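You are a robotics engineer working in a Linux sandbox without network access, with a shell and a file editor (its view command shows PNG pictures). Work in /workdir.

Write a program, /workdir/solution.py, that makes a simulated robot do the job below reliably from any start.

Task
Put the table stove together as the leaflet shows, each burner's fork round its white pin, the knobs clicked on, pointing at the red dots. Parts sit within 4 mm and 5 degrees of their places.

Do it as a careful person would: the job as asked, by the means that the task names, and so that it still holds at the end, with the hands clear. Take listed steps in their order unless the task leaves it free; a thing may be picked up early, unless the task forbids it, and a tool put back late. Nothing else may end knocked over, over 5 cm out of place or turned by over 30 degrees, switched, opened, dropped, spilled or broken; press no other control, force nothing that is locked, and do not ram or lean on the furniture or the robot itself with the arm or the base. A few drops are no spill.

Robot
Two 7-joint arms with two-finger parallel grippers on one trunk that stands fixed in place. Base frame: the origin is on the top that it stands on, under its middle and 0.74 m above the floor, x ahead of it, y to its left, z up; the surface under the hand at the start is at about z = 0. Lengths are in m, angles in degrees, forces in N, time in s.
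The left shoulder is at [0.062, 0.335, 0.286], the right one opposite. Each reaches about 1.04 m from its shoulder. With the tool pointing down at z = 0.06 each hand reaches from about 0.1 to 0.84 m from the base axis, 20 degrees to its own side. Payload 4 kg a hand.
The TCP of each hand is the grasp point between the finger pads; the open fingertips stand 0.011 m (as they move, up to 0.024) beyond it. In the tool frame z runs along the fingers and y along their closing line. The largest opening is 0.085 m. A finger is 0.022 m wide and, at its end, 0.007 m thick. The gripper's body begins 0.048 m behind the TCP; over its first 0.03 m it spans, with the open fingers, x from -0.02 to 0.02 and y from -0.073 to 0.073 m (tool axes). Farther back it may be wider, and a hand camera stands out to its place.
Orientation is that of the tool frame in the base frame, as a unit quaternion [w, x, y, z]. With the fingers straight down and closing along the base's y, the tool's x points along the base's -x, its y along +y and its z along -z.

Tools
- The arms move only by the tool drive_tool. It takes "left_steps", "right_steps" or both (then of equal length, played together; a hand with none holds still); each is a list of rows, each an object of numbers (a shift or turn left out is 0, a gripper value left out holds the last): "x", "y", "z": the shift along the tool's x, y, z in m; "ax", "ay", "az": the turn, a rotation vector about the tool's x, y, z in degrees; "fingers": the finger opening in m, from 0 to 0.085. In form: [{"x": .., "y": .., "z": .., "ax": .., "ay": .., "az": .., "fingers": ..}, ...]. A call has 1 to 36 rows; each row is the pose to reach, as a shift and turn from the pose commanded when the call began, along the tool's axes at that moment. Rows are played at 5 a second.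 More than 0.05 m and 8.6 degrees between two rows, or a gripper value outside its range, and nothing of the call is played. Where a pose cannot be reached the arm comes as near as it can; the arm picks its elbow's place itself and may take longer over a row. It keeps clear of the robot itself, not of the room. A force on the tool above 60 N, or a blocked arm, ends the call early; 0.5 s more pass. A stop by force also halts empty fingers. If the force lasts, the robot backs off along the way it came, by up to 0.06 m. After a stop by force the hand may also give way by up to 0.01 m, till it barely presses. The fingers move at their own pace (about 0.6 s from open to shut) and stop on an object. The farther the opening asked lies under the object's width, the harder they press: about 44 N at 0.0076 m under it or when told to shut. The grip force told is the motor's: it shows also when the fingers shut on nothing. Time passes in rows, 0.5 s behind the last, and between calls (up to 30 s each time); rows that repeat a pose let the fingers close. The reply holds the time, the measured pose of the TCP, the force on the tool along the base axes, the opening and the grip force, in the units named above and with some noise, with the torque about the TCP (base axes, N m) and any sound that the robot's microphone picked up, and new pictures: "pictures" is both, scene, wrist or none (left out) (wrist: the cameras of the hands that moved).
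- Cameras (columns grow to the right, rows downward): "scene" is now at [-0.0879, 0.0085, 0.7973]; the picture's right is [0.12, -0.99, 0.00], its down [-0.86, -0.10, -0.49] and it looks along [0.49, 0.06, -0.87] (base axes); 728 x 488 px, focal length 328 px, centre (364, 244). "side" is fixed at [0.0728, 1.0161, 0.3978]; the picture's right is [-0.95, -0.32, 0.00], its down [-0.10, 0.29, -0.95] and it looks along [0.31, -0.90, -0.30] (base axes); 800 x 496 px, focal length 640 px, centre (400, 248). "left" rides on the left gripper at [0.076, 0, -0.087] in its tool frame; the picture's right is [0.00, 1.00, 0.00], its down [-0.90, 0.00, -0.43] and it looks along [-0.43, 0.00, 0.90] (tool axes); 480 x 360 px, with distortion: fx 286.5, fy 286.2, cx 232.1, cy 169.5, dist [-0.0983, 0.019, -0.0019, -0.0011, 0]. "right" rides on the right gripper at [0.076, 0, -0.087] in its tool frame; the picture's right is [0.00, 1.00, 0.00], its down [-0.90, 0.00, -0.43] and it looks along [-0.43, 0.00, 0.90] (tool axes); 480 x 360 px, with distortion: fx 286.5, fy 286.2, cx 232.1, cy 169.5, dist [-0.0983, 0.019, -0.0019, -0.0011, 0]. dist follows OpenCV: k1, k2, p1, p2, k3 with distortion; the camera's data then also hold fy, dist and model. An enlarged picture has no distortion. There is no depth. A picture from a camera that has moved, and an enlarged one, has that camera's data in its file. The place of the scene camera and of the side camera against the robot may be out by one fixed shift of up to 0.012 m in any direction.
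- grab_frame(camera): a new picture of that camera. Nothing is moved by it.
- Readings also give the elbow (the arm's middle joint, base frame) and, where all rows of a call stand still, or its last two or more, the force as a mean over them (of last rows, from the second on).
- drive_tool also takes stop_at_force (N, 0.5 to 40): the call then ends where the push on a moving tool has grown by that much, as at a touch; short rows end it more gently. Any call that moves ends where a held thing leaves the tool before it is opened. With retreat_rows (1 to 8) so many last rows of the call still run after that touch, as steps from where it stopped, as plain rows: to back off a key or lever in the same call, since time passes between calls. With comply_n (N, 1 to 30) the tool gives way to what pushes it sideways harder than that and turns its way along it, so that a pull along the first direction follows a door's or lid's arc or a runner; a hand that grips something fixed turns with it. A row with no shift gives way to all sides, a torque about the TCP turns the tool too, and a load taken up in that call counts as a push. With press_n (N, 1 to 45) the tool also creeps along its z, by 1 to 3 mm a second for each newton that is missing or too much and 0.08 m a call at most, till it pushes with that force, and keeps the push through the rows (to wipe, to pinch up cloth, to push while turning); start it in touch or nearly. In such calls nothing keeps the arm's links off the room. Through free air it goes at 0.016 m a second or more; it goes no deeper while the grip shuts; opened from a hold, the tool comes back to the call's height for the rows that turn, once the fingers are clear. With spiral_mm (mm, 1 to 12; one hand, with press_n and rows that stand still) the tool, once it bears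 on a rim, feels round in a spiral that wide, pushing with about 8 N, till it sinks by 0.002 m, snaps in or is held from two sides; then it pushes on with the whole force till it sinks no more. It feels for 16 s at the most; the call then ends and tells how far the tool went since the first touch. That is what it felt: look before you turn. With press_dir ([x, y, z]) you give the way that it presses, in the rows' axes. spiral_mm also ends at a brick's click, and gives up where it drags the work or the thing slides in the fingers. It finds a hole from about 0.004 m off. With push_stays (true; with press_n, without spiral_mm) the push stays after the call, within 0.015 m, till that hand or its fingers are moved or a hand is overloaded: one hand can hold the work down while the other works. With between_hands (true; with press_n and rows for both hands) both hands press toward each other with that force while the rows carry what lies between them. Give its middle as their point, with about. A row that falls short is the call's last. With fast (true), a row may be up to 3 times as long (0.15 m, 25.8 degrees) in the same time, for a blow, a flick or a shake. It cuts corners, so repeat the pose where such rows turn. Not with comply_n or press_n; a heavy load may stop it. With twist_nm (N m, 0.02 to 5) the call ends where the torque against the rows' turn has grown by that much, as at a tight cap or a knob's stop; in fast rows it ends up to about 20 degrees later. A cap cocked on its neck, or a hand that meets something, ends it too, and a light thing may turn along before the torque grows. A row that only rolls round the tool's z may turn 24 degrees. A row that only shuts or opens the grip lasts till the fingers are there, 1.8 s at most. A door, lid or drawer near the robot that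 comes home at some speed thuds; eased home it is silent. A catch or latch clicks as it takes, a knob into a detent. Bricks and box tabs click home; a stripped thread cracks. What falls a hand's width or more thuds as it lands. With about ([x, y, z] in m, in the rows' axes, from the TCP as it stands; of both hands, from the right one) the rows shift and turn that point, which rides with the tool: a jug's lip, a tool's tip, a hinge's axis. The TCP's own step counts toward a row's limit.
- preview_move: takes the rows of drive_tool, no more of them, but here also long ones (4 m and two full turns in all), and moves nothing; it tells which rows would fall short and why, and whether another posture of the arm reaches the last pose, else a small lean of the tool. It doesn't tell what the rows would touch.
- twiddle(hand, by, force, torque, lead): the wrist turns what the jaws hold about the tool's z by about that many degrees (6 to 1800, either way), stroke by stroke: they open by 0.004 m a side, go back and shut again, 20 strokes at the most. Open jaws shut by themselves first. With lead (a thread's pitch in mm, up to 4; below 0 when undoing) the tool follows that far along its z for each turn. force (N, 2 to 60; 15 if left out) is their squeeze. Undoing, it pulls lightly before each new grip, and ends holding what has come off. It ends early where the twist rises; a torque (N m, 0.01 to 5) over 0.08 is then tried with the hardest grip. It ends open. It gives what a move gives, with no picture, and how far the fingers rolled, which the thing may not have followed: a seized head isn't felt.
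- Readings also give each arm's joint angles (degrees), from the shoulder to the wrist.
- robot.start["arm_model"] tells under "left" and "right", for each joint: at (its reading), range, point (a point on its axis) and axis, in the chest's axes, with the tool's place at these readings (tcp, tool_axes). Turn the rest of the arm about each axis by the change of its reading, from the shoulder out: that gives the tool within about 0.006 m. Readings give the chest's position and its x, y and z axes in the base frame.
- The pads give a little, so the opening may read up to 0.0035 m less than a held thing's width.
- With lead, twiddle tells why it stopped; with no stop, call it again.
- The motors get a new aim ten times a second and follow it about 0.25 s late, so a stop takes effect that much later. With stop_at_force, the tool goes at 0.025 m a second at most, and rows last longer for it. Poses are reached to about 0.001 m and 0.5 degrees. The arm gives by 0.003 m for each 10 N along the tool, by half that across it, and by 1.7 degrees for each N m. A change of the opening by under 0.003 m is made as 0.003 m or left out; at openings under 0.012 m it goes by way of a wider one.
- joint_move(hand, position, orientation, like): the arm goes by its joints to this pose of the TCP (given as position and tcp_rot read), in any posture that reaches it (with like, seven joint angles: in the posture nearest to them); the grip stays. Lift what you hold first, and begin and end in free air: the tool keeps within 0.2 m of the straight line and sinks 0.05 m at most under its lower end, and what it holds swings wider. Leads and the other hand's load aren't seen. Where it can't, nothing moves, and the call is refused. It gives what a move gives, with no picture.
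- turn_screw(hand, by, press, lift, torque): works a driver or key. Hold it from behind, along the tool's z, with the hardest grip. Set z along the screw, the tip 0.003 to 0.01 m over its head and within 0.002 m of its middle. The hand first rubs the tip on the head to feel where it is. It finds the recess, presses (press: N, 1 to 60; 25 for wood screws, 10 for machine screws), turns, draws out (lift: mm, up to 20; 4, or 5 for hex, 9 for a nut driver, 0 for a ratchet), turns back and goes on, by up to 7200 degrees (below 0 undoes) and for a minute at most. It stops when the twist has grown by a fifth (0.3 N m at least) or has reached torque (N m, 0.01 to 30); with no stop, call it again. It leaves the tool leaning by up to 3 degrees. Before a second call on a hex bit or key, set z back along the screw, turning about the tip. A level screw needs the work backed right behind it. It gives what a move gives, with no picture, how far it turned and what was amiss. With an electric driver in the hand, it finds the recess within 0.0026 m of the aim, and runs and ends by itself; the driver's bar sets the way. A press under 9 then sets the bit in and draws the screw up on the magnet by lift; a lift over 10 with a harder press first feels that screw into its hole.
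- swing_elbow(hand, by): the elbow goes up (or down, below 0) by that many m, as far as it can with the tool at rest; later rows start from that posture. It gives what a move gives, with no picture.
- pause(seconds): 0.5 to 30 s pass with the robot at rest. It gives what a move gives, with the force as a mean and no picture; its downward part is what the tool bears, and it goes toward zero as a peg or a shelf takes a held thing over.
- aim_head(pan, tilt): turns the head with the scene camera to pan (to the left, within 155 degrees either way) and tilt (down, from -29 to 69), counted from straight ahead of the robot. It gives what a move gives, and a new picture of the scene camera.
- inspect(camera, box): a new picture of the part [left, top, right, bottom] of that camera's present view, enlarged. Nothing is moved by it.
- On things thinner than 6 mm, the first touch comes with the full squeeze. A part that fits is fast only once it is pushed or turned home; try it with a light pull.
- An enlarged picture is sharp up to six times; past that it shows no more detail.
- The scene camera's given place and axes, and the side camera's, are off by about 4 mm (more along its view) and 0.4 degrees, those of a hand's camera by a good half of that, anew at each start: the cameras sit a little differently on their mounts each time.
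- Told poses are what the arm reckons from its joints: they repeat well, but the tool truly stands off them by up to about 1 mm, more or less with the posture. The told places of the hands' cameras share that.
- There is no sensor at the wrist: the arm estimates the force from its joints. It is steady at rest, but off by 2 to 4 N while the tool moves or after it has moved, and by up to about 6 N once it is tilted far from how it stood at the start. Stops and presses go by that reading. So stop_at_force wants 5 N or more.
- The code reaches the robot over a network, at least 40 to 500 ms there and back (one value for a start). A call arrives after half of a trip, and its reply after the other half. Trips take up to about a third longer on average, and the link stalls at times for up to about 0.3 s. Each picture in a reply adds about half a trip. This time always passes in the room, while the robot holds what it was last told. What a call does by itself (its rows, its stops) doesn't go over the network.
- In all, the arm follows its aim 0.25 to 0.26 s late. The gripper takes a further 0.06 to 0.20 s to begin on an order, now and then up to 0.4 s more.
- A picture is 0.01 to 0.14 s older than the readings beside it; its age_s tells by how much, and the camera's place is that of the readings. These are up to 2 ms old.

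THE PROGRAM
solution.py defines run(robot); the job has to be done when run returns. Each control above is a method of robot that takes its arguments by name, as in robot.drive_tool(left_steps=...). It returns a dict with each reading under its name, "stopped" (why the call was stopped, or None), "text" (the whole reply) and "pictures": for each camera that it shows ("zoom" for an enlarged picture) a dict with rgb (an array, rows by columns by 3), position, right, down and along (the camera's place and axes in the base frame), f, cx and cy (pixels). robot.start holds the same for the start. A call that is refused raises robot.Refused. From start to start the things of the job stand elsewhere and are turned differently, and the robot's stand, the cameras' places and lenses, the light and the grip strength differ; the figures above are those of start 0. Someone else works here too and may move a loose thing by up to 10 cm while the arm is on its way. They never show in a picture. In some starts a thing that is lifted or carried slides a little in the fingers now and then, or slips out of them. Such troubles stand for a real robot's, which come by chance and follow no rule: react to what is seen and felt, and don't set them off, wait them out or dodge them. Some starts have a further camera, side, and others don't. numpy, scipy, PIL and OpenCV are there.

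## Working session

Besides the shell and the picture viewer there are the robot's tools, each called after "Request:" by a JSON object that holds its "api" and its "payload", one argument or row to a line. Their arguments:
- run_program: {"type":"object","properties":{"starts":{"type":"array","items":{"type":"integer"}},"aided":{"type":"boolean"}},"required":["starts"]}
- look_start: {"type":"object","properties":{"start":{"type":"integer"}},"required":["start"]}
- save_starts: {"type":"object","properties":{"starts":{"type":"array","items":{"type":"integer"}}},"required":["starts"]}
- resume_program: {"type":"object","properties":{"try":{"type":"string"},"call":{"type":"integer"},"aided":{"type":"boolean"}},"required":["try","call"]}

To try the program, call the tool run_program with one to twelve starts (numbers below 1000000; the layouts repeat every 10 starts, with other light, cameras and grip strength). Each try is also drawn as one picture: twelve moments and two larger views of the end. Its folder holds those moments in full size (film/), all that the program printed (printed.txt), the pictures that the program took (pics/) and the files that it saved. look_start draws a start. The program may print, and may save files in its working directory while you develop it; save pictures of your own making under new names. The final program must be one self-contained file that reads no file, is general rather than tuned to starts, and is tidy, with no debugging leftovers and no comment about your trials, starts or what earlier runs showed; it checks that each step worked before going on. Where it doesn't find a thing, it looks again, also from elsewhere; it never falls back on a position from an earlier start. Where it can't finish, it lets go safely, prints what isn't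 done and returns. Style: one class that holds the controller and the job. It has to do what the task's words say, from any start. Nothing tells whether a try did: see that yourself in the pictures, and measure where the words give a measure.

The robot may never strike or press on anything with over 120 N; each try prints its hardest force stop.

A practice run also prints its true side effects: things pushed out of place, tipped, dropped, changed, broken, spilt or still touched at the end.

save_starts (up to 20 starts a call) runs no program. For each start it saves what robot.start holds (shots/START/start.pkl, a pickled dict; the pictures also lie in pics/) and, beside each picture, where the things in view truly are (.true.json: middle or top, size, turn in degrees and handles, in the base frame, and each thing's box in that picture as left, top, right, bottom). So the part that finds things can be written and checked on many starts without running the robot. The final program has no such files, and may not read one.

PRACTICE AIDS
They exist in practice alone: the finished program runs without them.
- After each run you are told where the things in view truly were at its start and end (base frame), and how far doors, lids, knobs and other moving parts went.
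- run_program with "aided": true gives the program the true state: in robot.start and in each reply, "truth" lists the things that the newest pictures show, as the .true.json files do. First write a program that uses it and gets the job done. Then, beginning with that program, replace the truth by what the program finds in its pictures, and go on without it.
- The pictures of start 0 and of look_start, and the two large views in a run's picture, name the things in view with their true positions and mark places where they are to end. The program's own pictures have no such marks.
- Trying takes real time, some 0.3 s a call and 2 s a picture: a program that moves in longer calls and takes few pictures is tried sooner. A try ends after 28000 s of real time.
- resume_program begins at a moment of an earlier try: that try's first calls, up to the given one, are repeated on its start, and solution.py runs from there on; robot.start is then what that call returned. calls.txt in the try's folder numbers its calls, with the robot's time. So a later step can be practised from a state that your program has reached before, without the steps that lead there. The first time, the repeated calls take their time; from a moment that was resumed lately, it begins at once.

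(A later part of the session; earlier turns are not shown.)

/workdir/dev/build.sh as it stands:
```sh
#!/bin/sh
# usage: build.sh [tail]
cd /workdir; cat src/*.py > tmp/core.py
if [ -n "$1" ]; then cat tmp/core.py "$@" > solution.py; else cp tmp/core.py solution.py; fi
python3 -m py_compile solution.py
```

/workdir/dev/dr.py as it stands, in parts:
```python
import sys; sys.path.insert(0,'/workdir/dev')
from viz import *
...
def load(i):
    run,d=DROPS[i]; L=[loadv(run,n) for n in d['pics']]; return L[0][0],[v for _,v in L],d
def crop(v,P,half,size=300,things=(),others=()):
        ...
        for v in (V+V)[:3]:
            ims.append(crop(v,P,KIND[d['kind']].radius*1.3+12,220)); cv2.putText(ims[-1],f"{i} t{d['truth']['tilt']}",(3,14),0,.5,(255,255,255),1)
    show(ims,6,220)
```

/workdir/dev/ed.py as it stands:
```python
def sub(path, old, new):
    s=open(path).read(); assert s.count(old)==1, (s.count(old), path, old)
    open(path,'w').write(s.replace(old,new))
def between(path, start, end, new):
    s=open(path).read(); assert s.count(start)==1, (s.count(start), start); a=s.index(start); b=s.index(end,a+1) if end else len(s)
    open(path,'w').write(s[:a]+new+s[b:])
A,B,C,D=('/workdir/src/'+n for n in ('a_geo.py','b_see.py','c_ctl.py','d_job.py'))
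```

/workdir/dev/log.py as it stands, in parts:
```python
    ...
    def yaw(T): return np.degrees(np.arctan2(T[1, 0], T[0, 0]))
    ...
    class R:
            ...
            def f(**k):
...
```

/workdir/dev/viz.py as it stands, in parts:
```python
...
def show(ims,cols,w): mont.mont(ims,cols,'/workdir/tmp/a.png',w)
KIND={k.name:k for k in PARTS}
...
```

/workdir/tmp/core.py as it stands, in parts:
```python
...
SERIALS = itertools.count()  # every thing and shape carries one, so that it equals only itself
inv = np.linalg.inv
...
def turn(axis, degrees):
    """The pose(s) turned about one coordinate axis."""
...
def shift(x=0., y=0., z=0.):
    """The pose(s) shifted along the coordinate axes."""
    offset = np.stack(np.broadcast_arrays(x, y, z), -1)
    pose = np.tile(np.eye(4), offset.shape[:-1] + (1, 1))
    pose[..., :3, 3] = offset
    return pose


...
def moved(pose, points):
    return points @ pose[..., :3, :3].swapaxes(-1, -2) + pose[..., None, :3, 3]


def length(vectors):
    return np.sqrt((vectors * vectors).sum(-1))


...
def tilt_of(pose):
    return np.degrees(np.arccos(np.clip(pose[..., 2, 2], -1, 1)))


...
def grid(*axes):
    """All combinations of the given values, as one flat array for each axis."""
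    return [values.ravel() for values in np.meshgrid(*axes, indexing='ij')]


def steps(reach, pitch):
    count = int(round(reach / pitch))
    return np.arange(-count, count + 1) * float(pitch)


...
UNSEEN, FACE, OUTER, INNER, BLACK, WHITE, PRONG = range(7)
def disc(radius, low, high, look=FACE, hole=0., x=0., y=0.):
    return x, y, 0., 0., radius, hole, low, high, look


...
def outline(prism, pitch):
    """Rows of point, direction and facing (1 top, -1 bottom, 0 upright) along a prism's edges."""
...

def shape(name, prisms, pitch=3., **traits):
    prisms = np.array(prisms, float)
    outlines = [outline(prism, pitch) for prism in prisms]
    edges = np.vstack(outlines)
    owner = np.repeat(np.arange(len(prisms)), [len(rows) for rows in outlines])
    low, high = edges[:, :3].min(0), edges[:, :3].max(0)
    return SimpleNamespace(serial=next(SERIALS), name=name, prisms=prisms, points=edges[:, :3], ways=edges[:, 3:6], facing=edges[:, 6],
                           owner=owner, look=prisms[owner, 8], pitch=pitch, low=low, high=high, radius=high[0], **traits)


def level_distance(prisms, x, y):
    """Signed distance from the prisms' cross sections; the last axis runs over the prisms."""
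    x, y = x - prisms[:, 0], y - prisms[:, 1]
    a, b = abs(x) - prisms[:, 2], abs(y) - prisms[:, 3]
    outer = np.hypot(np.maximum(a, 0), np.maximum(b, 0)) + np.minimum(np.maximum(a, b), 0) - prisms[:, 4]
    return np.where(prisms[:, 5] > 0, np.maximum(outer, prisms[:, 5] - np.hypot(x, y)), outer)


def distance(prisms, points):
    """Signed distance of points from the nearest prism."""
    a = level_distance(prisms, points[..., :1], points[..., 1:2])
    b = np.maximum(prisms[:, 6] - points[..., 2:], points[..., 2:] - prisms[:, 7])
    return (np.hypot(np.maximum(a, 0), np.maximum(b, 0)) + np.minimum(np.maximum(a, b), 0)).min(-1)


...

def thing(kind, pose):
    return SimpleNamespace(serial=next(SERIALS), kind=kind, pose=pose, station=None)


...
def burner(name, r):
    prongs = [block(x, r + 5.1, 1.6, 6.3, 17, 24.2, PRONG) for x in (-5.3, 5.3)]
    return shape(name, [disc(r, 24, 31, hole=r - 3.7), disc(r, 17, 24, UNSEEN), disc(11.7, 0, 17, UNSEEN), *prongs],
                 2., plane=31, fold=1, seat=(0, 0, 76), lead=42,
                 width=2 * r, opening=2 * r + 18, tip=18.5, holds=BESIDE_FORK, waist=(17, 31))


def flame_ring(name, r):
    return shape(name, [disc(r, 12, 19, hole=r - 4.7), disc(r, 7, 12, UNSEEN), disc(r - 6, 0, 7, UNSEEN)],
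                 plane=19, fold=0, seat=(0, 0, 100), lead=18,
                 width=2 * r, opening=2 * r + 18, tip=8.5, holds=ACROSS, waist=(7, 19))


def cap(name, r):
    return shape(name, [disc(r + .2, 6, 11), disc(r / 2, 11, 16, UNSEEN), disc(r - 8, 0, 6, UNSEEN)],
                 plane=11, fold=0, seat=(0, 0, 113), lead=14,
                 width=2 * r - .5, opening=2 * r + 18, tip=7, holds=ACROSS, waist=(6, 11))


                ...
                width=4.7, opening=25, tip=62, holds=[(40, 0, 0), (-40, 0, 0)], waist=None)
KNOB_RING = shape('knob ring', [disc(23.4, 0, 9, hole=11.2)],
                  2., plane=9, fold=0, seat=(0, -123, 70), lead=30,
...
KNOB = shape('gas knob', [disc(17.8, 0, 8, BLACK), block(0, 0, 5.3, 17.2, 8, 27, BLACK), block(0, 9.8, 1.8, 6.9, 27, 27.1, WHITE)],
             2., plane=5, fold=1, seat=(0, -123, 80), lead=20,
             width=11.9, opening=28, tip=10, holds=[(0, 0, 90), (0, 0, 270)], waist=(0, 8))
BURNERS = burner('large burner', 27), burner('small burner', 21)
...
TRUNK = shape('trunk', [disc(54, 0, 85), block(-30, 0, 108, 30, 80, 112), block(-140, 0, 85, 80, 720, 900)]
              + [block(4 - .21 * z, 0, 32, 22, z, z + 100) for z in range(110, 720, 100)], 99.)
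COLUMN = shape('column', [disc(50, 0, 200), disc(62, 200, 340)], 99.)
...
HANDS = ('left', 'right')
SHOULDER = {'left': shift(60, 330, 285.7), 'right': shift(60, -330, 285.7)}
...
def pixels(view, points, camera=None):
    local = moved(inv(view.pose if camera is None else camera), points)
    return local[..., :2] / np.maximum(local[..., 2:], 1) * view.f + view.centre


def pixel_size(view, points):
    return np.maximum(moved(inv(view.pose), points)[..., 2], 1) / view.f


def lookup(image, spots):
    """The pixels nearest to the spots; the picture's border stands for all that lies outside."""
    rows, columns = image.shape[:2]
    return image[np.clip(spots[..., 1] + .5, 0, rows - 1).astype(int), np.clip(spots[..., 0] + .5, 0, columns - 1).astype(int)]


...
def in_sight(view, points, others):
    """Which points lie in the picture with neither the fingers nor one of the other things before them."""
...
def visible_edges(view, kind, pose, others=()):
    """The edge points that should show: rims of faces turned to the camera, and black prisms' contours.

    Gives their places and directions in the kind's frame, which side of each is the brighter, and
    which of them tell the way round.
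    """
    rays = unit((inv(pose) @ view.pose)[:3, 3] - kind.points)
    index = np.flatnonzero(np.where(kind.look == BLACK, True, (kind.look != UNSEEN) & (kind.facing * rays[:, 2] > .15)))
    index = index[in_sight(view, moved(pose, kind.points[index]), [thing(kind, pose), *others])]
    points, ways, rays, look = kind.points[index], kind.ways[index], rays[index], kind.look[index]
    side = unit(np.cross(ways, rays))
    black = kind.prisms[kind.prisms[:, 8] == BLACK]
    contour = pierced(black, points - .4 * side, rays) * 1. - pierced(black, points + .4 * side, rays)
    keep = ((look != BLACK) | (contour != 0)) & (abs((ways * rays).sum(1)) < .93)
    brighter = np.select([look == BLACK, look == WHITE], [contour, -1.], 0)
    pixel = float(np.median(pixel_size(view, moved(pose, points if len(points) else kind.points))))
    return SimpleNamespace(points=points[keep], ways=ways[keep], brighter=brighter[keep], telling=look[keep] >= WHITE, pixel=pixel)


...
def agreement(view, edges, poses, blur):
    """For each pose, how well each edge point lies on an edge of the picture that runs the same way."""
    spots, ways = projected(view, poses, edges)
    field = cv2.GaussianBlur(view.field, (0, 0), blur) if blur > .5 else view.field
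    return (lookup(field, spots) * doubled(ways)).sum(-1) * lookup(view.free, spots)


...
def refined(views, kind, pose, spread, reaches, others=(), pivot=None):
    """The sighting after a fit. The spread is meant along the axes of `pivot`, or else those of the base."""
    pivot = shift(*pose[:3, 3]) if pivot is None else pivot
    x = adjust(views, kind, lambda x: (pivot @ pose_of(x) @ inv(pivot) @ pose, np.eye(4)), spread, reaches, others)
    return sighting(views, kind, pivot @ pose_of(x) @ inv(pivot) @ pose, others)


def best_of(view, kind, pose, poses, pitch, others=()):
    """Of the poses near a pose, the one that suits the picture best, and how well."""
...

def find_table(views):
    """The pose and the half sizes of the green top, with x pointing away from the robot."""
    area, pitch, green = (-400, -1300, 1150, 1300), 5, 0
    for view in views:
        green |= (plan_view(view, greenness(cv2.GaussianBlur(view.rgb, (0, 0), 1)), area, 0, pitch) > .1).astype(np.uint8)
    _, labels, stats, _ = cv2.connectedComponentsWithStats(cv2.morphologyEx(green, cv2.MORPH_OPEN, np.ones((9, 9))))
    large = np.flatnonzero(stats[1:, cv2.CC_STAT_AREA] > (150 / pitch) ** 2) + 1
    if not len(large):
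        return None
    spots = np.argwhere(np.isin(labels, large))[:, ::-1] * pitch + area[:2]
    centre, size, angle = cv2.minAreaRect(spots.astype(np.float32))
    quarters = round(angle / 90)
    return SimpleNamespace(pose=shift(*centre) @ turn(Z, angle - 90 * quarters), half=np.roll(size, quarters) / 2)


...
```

View /workdir/tmp/a.png

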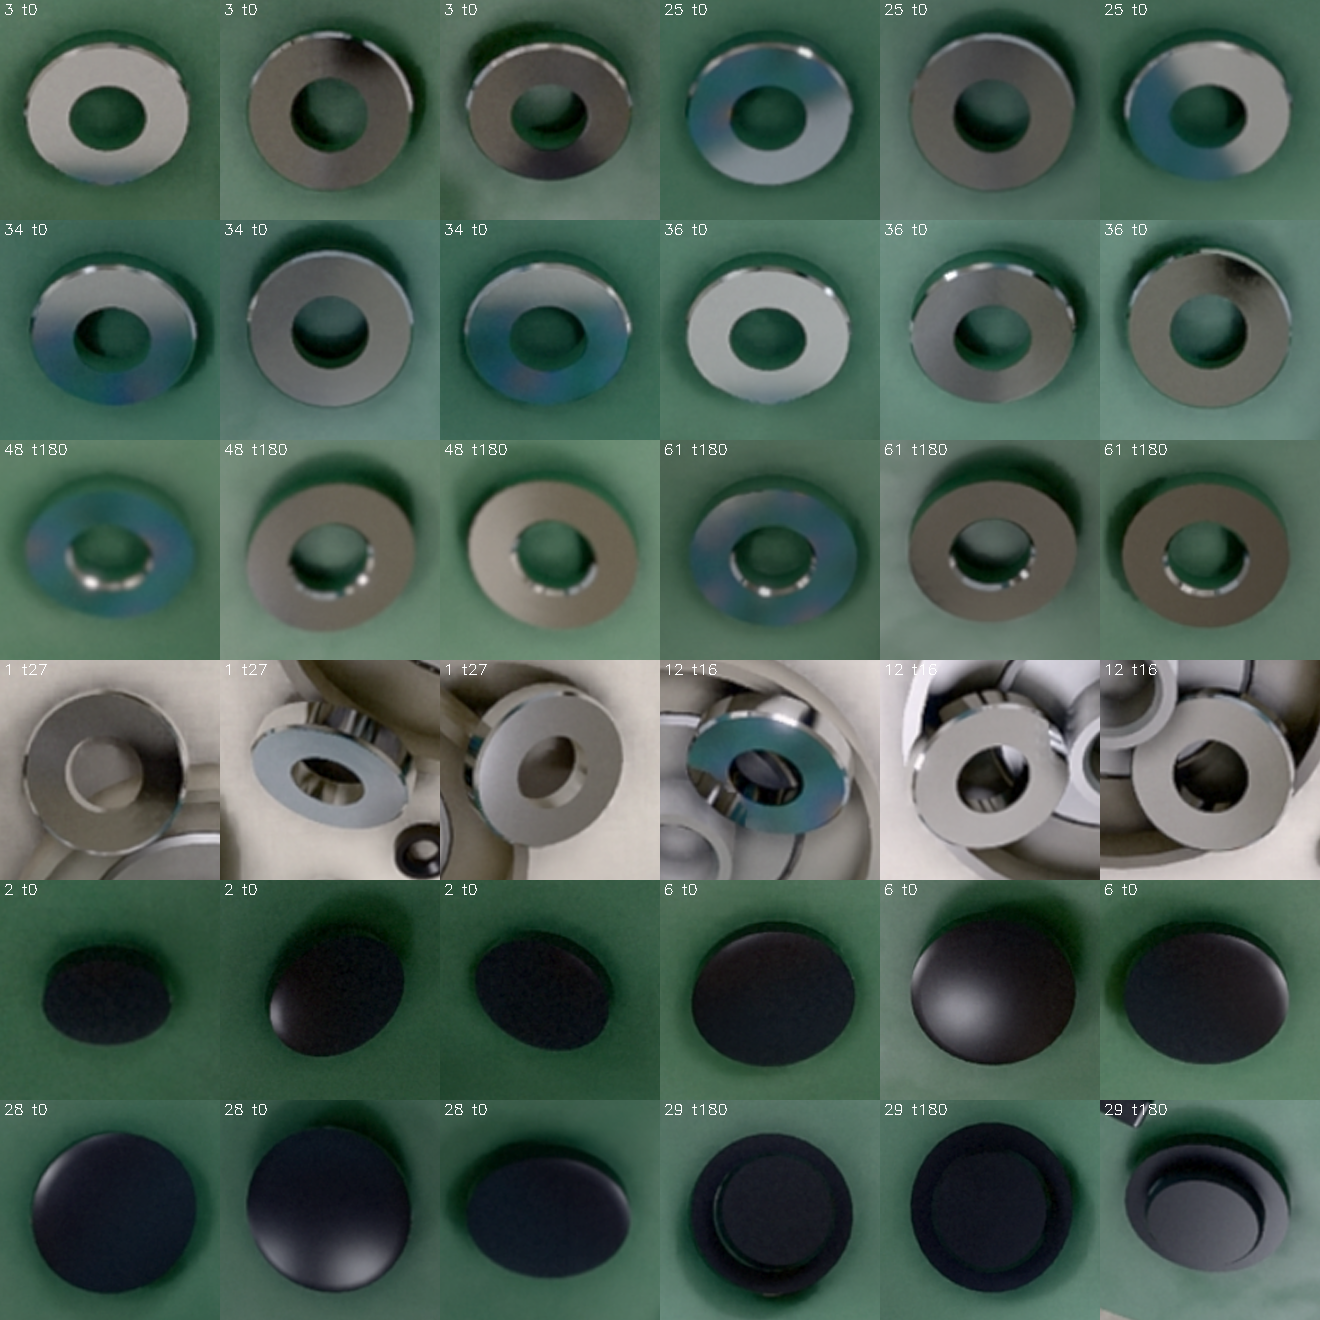

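```bash
cd /workdir && python3 - <<'EOF'
import sys; sys.path.insert(0,'/workdir/dev')
from ed import *
s=open(A).read()
a=s.index("def shape("); b=s.index("def level_distance("); blk=s[a:b]; s=s[:a]+s[b:]
new='''def shape(name, prisms, pitch=3., **traits):
    """A kind of thing, with points along all its edges but for the rims on which another prism stands."""
    prisms = np.array(prisms, float)
    edges = np.vstack([np.c_[rows, np.full(len(rows), i)] for i, rows in enumerate(outline(prism, pitch) for prism in prisms)])
    beyond, aside = edges[:, :3] + edges[:, 6:7] * (0, 0, .3), np.cross(edges[:, 3:6], (0, 0, .3))
    edges = edges[np.minimum(distance(prisms, beyond + aside), distance(prisms, beyond - aside)) >= 0]
    points, owner = edges[:, :3], edges[:, 7].astype(int)
    low, high = np.r_[points[:, :2].min(0), prisms[:, 6].min()], np.r_[points[:, :2].max(0), prisms[:, 7].max()]
    return SimpleNamespace(serial=next(SERIALS), name=name, prisms=prisms, points=points, ways=edges[:, 3:6], facing=edges[:, 6],
                           owner=owner, look=prisms[owner, 8], pitch=pitch, low=low, high=high, radius=high[0], **traits)


'''
s=s.replace("def thing(kind, pose):",new+"def thing(kind, pose):")
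open(A,'w').write(s)
sub(A,"disc(r, 17, 24, UNSEEN), disc(11.7, 0, 17, UNSEEN)","disc(r, 17, 24), disc(11.7, 0, 17)")
sub(A,"disc(r, 7, 12, UNSEEN), disc(r - 6, 0, 7, UNSEEN)","disc(r, 7, 12), disc(r - 6, 0, 7)")
sub(A,"disc(r - 8, 0, 6, UNSEEN)","disc(r - 8, 0, 6)")
sub(A,"[disc(23.4, 0, 9, hole=11.2)]","[disc(23, 7.7, 9, hole=11.2), disc(24, 1.5, 7.7, UNSEEN, 11.2), disc(24, 0, 1.5, hole=12.7)]")
sub(B,"(kind.facing * rays[:, 2] > .15)","(kind.facing * rays[:, 2] > -.25) & (kind.facing != 0)")
sub(B,"def find_table(",'''def unexplained(view, others):
    """The view with the edges of known things blanked out."""
    free = view.free.copy()
    for other in others:
        if other.kind.pitch < 20:
            points, ways = moved(other.pose, other.kind.points), other.kind.ways @ other.pose[:3, :3].T
            seen = in_sight(view, points, others)
            ends = pixels(view, points[seen, None] + ways[seen, None] * np.array([[-.8], [.8]]) * other.kind.pitch)
            width = np.clip(2.5 / np.median(pixel_size(view, points)), 2, 9)
            cv2.polylines(free, ends.round().astype(np.int32), False, 0, int(width))
    return SimpleNamespace(**{**vars(view), 'free': free, 'field': view.field * free[..., None]})


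def resting_places(views, kind, centre, reach, others):
    """Points within reach at which the middle of a fallen part may be: just over something, and among edges."""
    pitch = kind.radius / 4.5
    places = np.transpose(grid(centre[X] + steps(reach, pitch), centre[Y] + steps(reach, pitch), np.arange(4, 185, pitch)))
    gap = places[:, Z].copy()
    for other in others:
        local = moved(inv(other.pose), places)
        near = np.maximum(other.kind.low - local, local - other.kind.high).max(1) < kind.radius + 8
        gap[near] = np.minimum(gap[near], distance(other.kind.prisms, local[near]))
    places = places[(gap > -1) & (gap < min(kind.radius + 8, 50)) & (length(places[:, :2] - centre[:2]) < reach)]
    votes = 0
    for view in views:
        size = int(2.2 * kind.radius / pixel_size(view, centre[None])[0])
        votes += lookup(cv2.blur(length(view.field), (size, size)) * size, pixels(view, places)) > 6
    return places[votes >= min(len(views), 2)]


def likely_poses(views, kind, places):
    """Tries the part at the places in all manner of attitudes, and breeds ever finer changes of the best."""
    chance = np.random.default_rng(0)
    middle = shift(z=np.mean(kind.waist or kind.plane))
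    shown = chance.permutation(np.flatnonzero((kind.look != UNSEEN) & (kind.look < WHITE)))
    places = places[chance.integers(len(places), size=min(60 * len(places), 500000))]
    poses = shift(*places.T)
    poses[:, :3, :3] = Rotation.from_quat(chance.normal(size=(len(places), 4)) * ((1, 1, 1, 1) if kind.waist else (.2, .2, 1, 1))).as_matrix()
    for fineness, count, kept, brood in ((7, 30, 3000, 30), (10, 40, 700, 70), (16, 60, 150, 150), (26, 100, 60, 200), (40, 150, 10, 1)):
        edges = SimpleNamespace(points=moved(inv(middle), kind.points[shown[:count]]), ways=kind.ways[shown[:count]])
        blur = kind.radius / fineness
        scores = np.concatenate([sum(agreement(view, edges, some, blur / np.median(pixel_size(view, places))).sum(1) for view in views)
                                 for some in np.array_split(poses, len(poses) // 40000 + 1)])
        poses = poses[np.argsort(-scores)]
        niches = np.c_[poses[:, :3, 3] / kind.radius * 2.5, poses[:, :3, Z] * 1.5].round()
        best = poses[np.sort(np.unique(niches, axis=0, return_index=True)[1])[:kept]]
        twists = chance.normal(size=(brood, len(best), 6)) * np.repeat((.8 * blur, 70 / fineness), 3)
        twists[0] = 0
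        changes = shift(*twists[..., :3].reshape(-1, 3).T)
        changes[:, :3, :3] = Rotation.from_rotvec(twists[..., 3:].reshape(-1, 3), degrees=True).as_matrix()
        poses = np.tile(best, (brood, 1, 1)) @ changes
    return np.concatenate([best, best @ turn(Y, 180)]) @ inv(middle)


def fallen_part(views, kind, centre, reach, others):
    """The best reading of a part that lies any way up within reach of a point, or None."""
    views = [unexplained(view, others) for view in views]
    places = resting_places(views, kind, centre, reach, others)
    if not len(places):
        return None
    found = []
    for pose in likely_poses(views, kind, places):
        spread = (3, 3, 3, 6, 6, 6)
        part = refined(views, kind, pose, spread, (4, 2.5, 1.5, 1), others)
        if kind.fold == 1 and part.share > .35:
            turned = part.pose @ turn(Z, np.arange(0, 360, 180 if kind is KNOB else 3))
            pose = max(turned, key=lambda pose: sum(best_of(view, kind, pose, pose[None], 1.5)[0] for view in views))
            part = refined(views, kind, pose, spread, (1.5, 1, .7), others)
        found.append(part)
    return sorted(found, key=lambda part: -part.evidence)


def find_table(''')
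EOF
dev/build.sh dev/log.py
cat > dev/ft.py <<'EOF'
import sys; sys.path.insert(0,'/workdir/dev')
from dr import *
import core
def centre(f): return (f.pose@shift(0,5.5*(f.kind in BURNERS),f.kind.high[2]/2))[:3,3]
def scene(i):
    S,V,d=load(i); kind=KIND[d['kind']]; P=1000*np.array(d['truth']['centre'])
    others=[S.stove]+S.room+S.parts+[thing(TRUNK,np.eye(4))]+[thing(COLUMN,shift(*SHOULDER[h][:2,3])) for h in HANDS]
    return S,V,d,kind,P,others
if __name__=='__main__':
  out=sys.argv[1]; R={}
  for i in map(int,sys.argv[2:]):
    S,V,d,kind,P,others=scene(i); t0=time.time()
    c=P*(1,1,1)+(30,-20,0)
    F=fallen_part(V,kind,c,110,others); F=F or []
    good=lambda f: length(centre(f)-P)<4 and abs(tilt_of(f.pose)-d['truth']['tilt'])<6
    g=next((k for k,f in enumerate(F) if good(f)),None); b=next((f for f in F if not good(f)),None)
    fm=lambda f: f"e{length(centre(f)-P):.1f} t{tilt_of(f.pose):.0f} s{f.share:.2f} ev{f.evidence:.0f}"
    print(i,kind.name,'t',d['truth']['tilt'],'z',round(P[2]),'| rank',g,fm(F[g]) if g is not None else '','| bad',b and fm(b),f'{time.time()-t0:.0f}s',flush=True)
    R[i]=[(f.pose,f.share,f.evidence) for f in F]; pickle.dump(R,open(f'/workdir/tmp/{out}.pkl','wb'))
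EOF
export OMP_NUM_THREADS=1 OPENBLAS_NUM_THREADS=1; (python3 dev/ft.py f1 0 7 8 10 16 22 29 > tmp/o1.txt 2>&1 & python3 dev/ft.py f2 33 47 48 2 3 12 41 > tmp/o2.txt 2>&1; wait); cat tmp/o1.txt tmp/o2.txt
```

```text
0 large flame ring t 53 z 102 | rank None  | bad e22.0 t122 s0.31 ev-77 30s
7 gas knob t 122 z 12 | rank 0 e1.0 t124 s0.83 ev151 | bad e3.5 t136 s0.64 ev72 30s
8 large burner cap t 180 z 8 | rank 0 e0.5 t176 s0.78 ev241 | bad e2.2 t1 s0.90 ev174 26s
10 small burner t 60 z 15 | rank None  | bad e16.1 t174 s0.24 ev-182 22s
16 pan support t 29 z 68 | rank 0 e1.1 t29 s0.89 ev1883 | bad e5.8 t151 s0.48 ev144 18s
22 large burner t 92 z 96 | rank None  | bad e102.4 t113 s0.78 ev71 54s
29 large burner cap t 180 z 8 | rank 14 e1.6 t177 s0.62 ev156 | bad e4.3 t7 s0.81 ev193 18s
33 large flame ring t 180 z 10 | rank 0 e0.7 t180 s0.72 ev233 | bad e7.2 t0 s0.65 ev184 20s
47 small burner cap t 180 z 8 | rank 0 e1.8 t179 s0.71 ev176 | bad e2.4 t174 s0.60 ev98 19s
48 knob ring t 180 z 5 | rank 0 e1.5 t180 s0.75 ev198 | bad e2.0 t6 s0.52 ev43 16s
2 small burner cap t 0 z 8 | rank 0 e3.0 t1 s0.68 ev96 | bad e2.6 t8 s0.63 ev75 18s
3 knob ring t 0 z 5 | rank 0 e0.5 t1 s0.79 ev215 | bad e2.1 t179 s0.57 ev78 27s
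12 knob ring t 16 z 86 | rank None  | bad e106.7 t96 s0.50 ev12 29s
41 pan support t 29 z 68 | rank 0 e0.5 t29 s0.93 ev1824 | bad e6.0 t151 s0.56 ev398 19s
```

```bash
cd /workdir && cat > dev/gt.py <<'EOF'
import sys; sys.path.insert(0,'/workdir/dev')
from ft import *
# true poses from the told middle, tilt and heading: only the direction of the tilt is searched
R={}
for i in range(int(sys.argv[1]),len(DROPS),2):
    S,V,d,kind,P,others=scene(i); t=d['truth']
    if i==19: continue
    U=[unexplained(v,others) for v in V]; C=[]
    for az in np.arange(0,360,8) if 0<t['tilt']<180 else [0]:
        for sp in (np.arange(0,360/kind.fold,10) if kind.fold and 60<t['tilt']<125 else [None]):
            M=turn(Z,az)@turn(Y,t['tilt'])
            if sp is None:
                sps=np.arange(0,360,.5); MM=M@turn(Z,sps); s=sps[abs((np.degrees(np.arctan2(MM[:,1,0],MM[:,0,0]))-t['yaw']+180)%360-180).argmin()]
            else: s=sp
            T=shift(*P)@M@turn(Z,s)@shift(0,-5.5*(kind in BURNERS),-kind.high[2]/2)
            if sp is not None and abs((yaw(T)-t['yaw']+180)%360-180)>25 and abs(T[2,0])<.9: continue
            C.append((sum(best_of(v,kind,T,T[None],3,others)[0] for v in U),T))
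    C.sort(key=lambda c:-c[0])
    F=[refined(U,kind,T,(1,1,1,3,3,3),(2.5,1.5,1,.7),others) for _,T in C[:5]]
    f=max(F,key=lambda f:f.evidence); R[i]=f.pose
    print(i,kind.name,t['tilt'],f"e{length(centre(f)-P):.1f} t{tilt_of(f.pose):.0f} s{f.share:.2f} mk{f.marked:.2f} n{f.count} ev{f.evidence:.0f}",flush=True)
pickle.dump(R,open(f'/workdir/tmp/gt{sys.argv[1]}.pkl','wb'))
EOF
export OMP_NUM_THREADS=1 OPENBLAS_NUM_THREADS=1; time (python3 dev/gt.py 0 > tmp/o1.txt 2>&1 & python3 dev/gt.py 1 > tmp/o2.txt 2>&1; wait); cat tmp/o1.txt tmp/o2.txt | sort -k2,3 -k1n | sed 's/  */ /g' | paste - - | column -t -s$'\t'
```

```text
real	1m53.764s
user	3m5.308s
sys	0m3.282s
bash: column: command not found
```

```bash
cd /workdir && cat tmp/o1.txt tmp/o2.txt | sort -k2,3 -k1n | sed 's/  */ /g; s/ mk0.00//' | paste -d'|' - -
cat > dev/sg.py <<'EOF'
import sys; sys.path.insert(0,'/workdir/dev')
from ft import *
GT={**pickle.load(open('/workdir/tmp/gt0.pkl','rb')),**pickle.load(open('/workdir/tmp/gt1.pkl','rb'))}
if __name__=='__main__':
  ims=[]
  for i in map(int,sys.argv[1:]):
    S,V,d,kind,P,others=scene(i)
    for v in (V+V)[:3]:
        ims.append(crop(unexplained(v,others),P,kind.radius*1.3+10,220,[thing(kind,GT[i])],others)); cv2.putText(ims[-1],f"{i} t{d['truth']['tilt']}",(3,14),0,.5,(255,255,255),1)
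  show(ims,6,220)
EOF
python3 dev/sg.py 0 10 22 12 29 2 27 49
```

```text
51 drip pan 0 e1.2 t0 s1.00 n417 ev688|57 drip pan 0 e0.6 t0 s0.90 n415 ev556
5 gas knob 180 e2.2 t180 s0.81 n91 ev66|7 gas knob 122 e0.7 t124 s0.88 mk1.00 n200 ev170
9 gas knob 122 e0.9 t123 s0.79 n212 ev145|11 gas knob 122 e1.3 t123 s0.84 n209 ev162
21 gas knob 80 e0.5 t81 s0.74 mk0.96 n209 ev120|26 gas knob 122 e1.0 t123 s0.85 mk1.00 n238 ev190
37 gas knob 5 e0.9 t5 s0.82 mk0.97 n234 ev175|45 gas knob 97 e0.7 t100 s0.83 mk0.75 n199 ev151
46 gas knob 172 e0.8 t172 s0.78 n185 ev122|50 gas knob 0 e0.9 t1 s0.87 mk0.98 n302 ev256
55 gas knob 157 e1.1 t156 s0.81 n176 ev128|1 knob ring 27 e1.3 t26 s0.71 n282 ev148
3 knob ring 0 e0.5 t1 s0.78 n321 ev209|12 knob ring 16 e0.8 t16 s0.83 n258 ev194
25 knob ring 0 e0.7 t0 s0.83 n321 ev247|34 knob ring 0 e0.9 t3 s0.75 n321 ev195
36 knob ring 0 e0.8 t0 s0.87 n321 ev271|42 knob ring 0 e1.1 t1 s0.81 n321 ev231
48 knob ring 180 e1.5 t180 s0.73 n333 ev188|56 knob ring 0 e0.3 t0 s0.76 n316 ev196
61 knob ring 180 e1.2 t180 s0.87 n333 ev282|6 large burner cap 0 e2.9 t2 s0.75 n177 ev157
8 large burner cap 180 e0.4 t176 s0.74 n244 ev214|18 large burner 12 e1.1 t12 s0.77 mk0.52 n443 ev285
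22 large burner 92 e1.1 t92 s0.55 mk0.42 n332 ev67|28 large burner cap 0 e2.6 t1 s0.86 n177 ev220
29 large burner cap 180 e1.2 t179 s0.59 n300 ev129|31 large burner 33 e0.9 t33 s0.80 mk0.66 n485 ev335
39 large burner 0 e0.5 t0 s0.65 mk0.47 n506 ev203|40 large burner cap 0 e2.6 t5 s0.72 n177 ev142
49 large burner 47 e0.7 t47 s0.73 mk0.68 n467 ev262|60 large burner cap 0 e3.0 t0 s0.80 n177 ev187
0 large flame ring 53 e1.8 t53 s0.81 n219 ev238|13 large flame ring 0 e0.8 t0 s0.91 n263 ev362
20 large flame ring 0 e0.7 t0 s0.79 n287 ev294|33 large flame ring 180 e0.7 t179 s0.72 n285 ev227
58 large flame ring 0 e1.0 t0 s0.94 n306 ev454|14 pan support 0 e0.6 t0 s0.85 n722 ev1741
16 pan support 29 e1.2 t29 s0.88 n717 ev1868|23 pan support 180 e1.9 t180 s0.72 n283 ev460
32 pan support 154 e1.0 t154 s0.90 n384 ev1045|41 pan support 29 e0.5 t29 s0.92 n640 ev1812
52 pan support 0 e0.8 t0 s0.94 n702 ev2047|2 small burner cap 0 e2.0 t7 s0.57 n138 ev51
10 small burner 60 e1.4 t60 s0.63 mk0.61 n342 ev124|15 small burner cap 0 e2.3 t4 s0.73 n100 ev84
27 small burner 53 e1.6 t52 s0.75 mk0.73 n330 ev201|30 small burner 23 e0.7 t22 s0.90 n166 ev151
38 small burner cap 19 e2.2 t17 s0.73 n118 ev99|43 small burner 39 e1.8 t40 s0.69 mk0.72 n305 ev147
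47 small burner cap 180 e1.7 t179 s0.73 n225 ev191|54 small burner 60 e0.8 t60 s0.74 mk0.85 n349 ev202
59 small burner cap 0 e2.7 t1 s0.82 n131 ev144|4 small flame ring 0 e0.8 t1 s0.84 n231 ev270
17 small flame ring 0 e0.4 t1 s0.96 n231 ev351|24 small flame ring 0 e0.5 t1 s0.75 n231 ev207
35 small flame ring 9 e0.7 t8 s0.92 n214 ev299|44 small flame ring 7 e1.2 t7 s0.86 n196 ev242
53 small flame ring 159 e0.6 t158 s0.65 n191 ev117|
```

View /workdir/tmp/a.png

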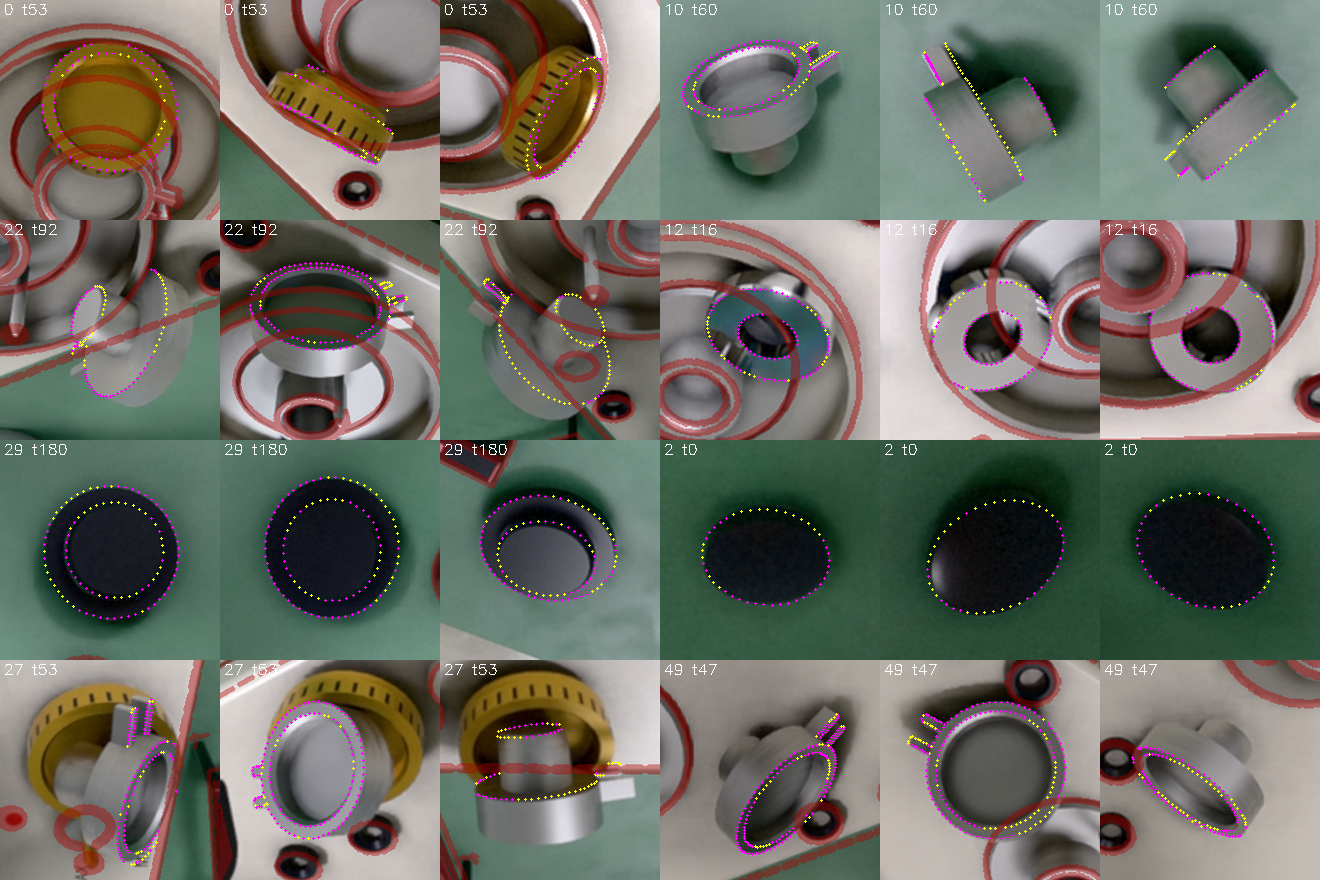

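```bash
cd /workdir && cat > dev/lp.py <<'EOF'
import sys; sys.path.insert(0,'/workdir/dev')
from sg import *
def field_score(views,edges,poses,blur,px):
    return np.concatenate([sum(agreement(view, edges, some, blur / p).sum(1) for view,p in zip(views,px)) for some in np.array_split(poses, len(poses) // 40000 + 1)])
def lp(views,kind,places,G):
    chance = np.random.default_rng(0)
    middle = shift(z=np.mean(kind.waist or kind.plane)); G=G@middle
    shown = chance.permutation(np.flatnonzero((kind.look != UNSEEN) & (kind.look < WHITE)))
    o=f'np{len(places)} d{length(places-G[:3,3]).min():.0f}'
    px=[np.median(pixel_size(v,places)) for v in views]
    places = places[chance.integers(len(places), size=min(60 * len(places), 500000))]
    poses = shift(*places.T)
    poses[:, :3, :3] = Rotation.from_quat(chance.normal(size=(len(places), 4)) * ((1, 1, 1, 1) if kind.waist else (.2, .2, 1, 1))).as_matrix()
    for fineness, count, kept, brood in ((7, 30, 3000, 30), (10, 40, 700, 70), (16, 60, 150, 150), (26, 100, 60, 200), (40, 150, 10, 1)):
        edges = SimpleNamespace(points=moved(inv(middle), kind.points[shown[:count]]), ways=kind.ways[shown[:count]])
        blur = kind.radius / fineness
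        scores = field_score(views,edges,poses,blur,px); gs=field_score(views,edges,G[None],blur,px)[0]
        poses = poses[np.argsort(-scores)]
        niches = np.c_[poses[:, :3, 3] / kind.radius * 2.5, poses[:, :3, Z] * 1.5].round()
        best = poses[np.sort(np.unique(niches, axis=0, return_index=True)[1])[:kept]]
        near=(length(best[:,:3,3]-G[:3,3])<kind.radius/3)&(abs(best[:,:3,2]@G[:3,2])>.93)
        o+=f' | {near.argmax() if near.any() else None} gt{gs:.1f}/{scores.max():.1f}'
        twists = chance.normal(size=(brood, len(best), 6)) * np.repeat((.8 * blur, 70 / fineness), 3)
        twists[0] = 0
        changes = shift(*twists[..., :3].reshape(-1, 3).T)
        changes[:, :3, :3] = Rotation.from_rotvec(twists[..., 3:].reshape(-1, 3), degrees=True).as_matrix()
        poses = np.tile(best, (brood, 1, 1)) @ changes
    return o
for i in map(int,sys.argv[1:]):
    S,V,d,kind,P,others=scene(i); U=[unexplained(v,others) for v in V]; t0=time.time()
    print(i,kind.name,lp(U,kind,resting_places(U,kind,P+(30,-20,0),110,others),GT[i]),round(time.time()-t0),flush=True)
EOF
export OMP_NUM_THREADS=1 OPENBLAS_NUM_THREADS=1; time (python3 dev/lp.py 0 10 22 1 21 > tmp/o1.txt 2>&1 & python3 dev/lp.py 12 27 49 53 38 > tmp/o2.txt 2>&1; wait); cat tmp/o1.txt tmp/o2.txt
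```

```text
0 large flame ring np9779 d2 | 263 gt7.9/14.7 | 211 gt13.5/20.2 | None gt27.2/36.9 | 25 gt63.2/64.9 | None gt117.1/101.4 25
10 small burner np4727 d2 | 737 gt8.4/18.3 | 228 gt17.9/29.6 | None gt37.1/51.4 | None gt81.0/86.8 | None gt146.7/129.0 17
22 large burner np9899 d4 | 1705 gt3.8/10.7 | None gt7.5/19.3 | None gt18.7/32.2 | None gt38.7/62.8 | None gt68.9/104.7 23
1 knob ring np10755 d3 | 655 gt12.2/19.8 | None gt20.8/30.8 | None gt40.4/50.8 | None gt89.9/94.7 | None gt155.9/147.2 23
21 gas knob np25821 d2 | 419 gt8.2/12.0 | 22 gt13.3/19.2 | 43 gt29.7/34.8 | 18 gt71.7/60.6 | None gt121.0/100.8 28
12 knob ring np11782 d3 | 890 gt11.9/19.1 | 624 gt20.9/30.6 | None gt40.8/54.6 | None gt83.4/95.6 | None gt145.7/145.8 24
27 small burner np17321 d8 | None gt10.6/16.2 | 15 gt16.5/22.8 | 34 gt31.9/40.1 | 18 gt70.1/76.6 | 8 gt124.4/129.1 25
49 large burner np8740 d2 | 0 gt16.7/15.4 | 0 gt25.8/24.7 | 0 gt48.7/48.1 | 0 gt100.7/98.3 | 0 gt179.7/175.7 24
53 small flame ring np13475 d3 | 35 gt15.8/23.7 | 37 gt24.0/36.3 | 36 gt45.4/61.1 | 20 gt92.7/104.3 | 4 gt149.5/159.5 24
38 small burner cap np13413 d2 | 0 gt13.3/15.2 | 0 gt23.2/26.4 | 0 gt40.6/48.1 | 0 gt89.9/94.6 | 0 gt122.9/133.3 35
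real	2m14.295s
user	3m22.731s
sys	0m48.988s
```

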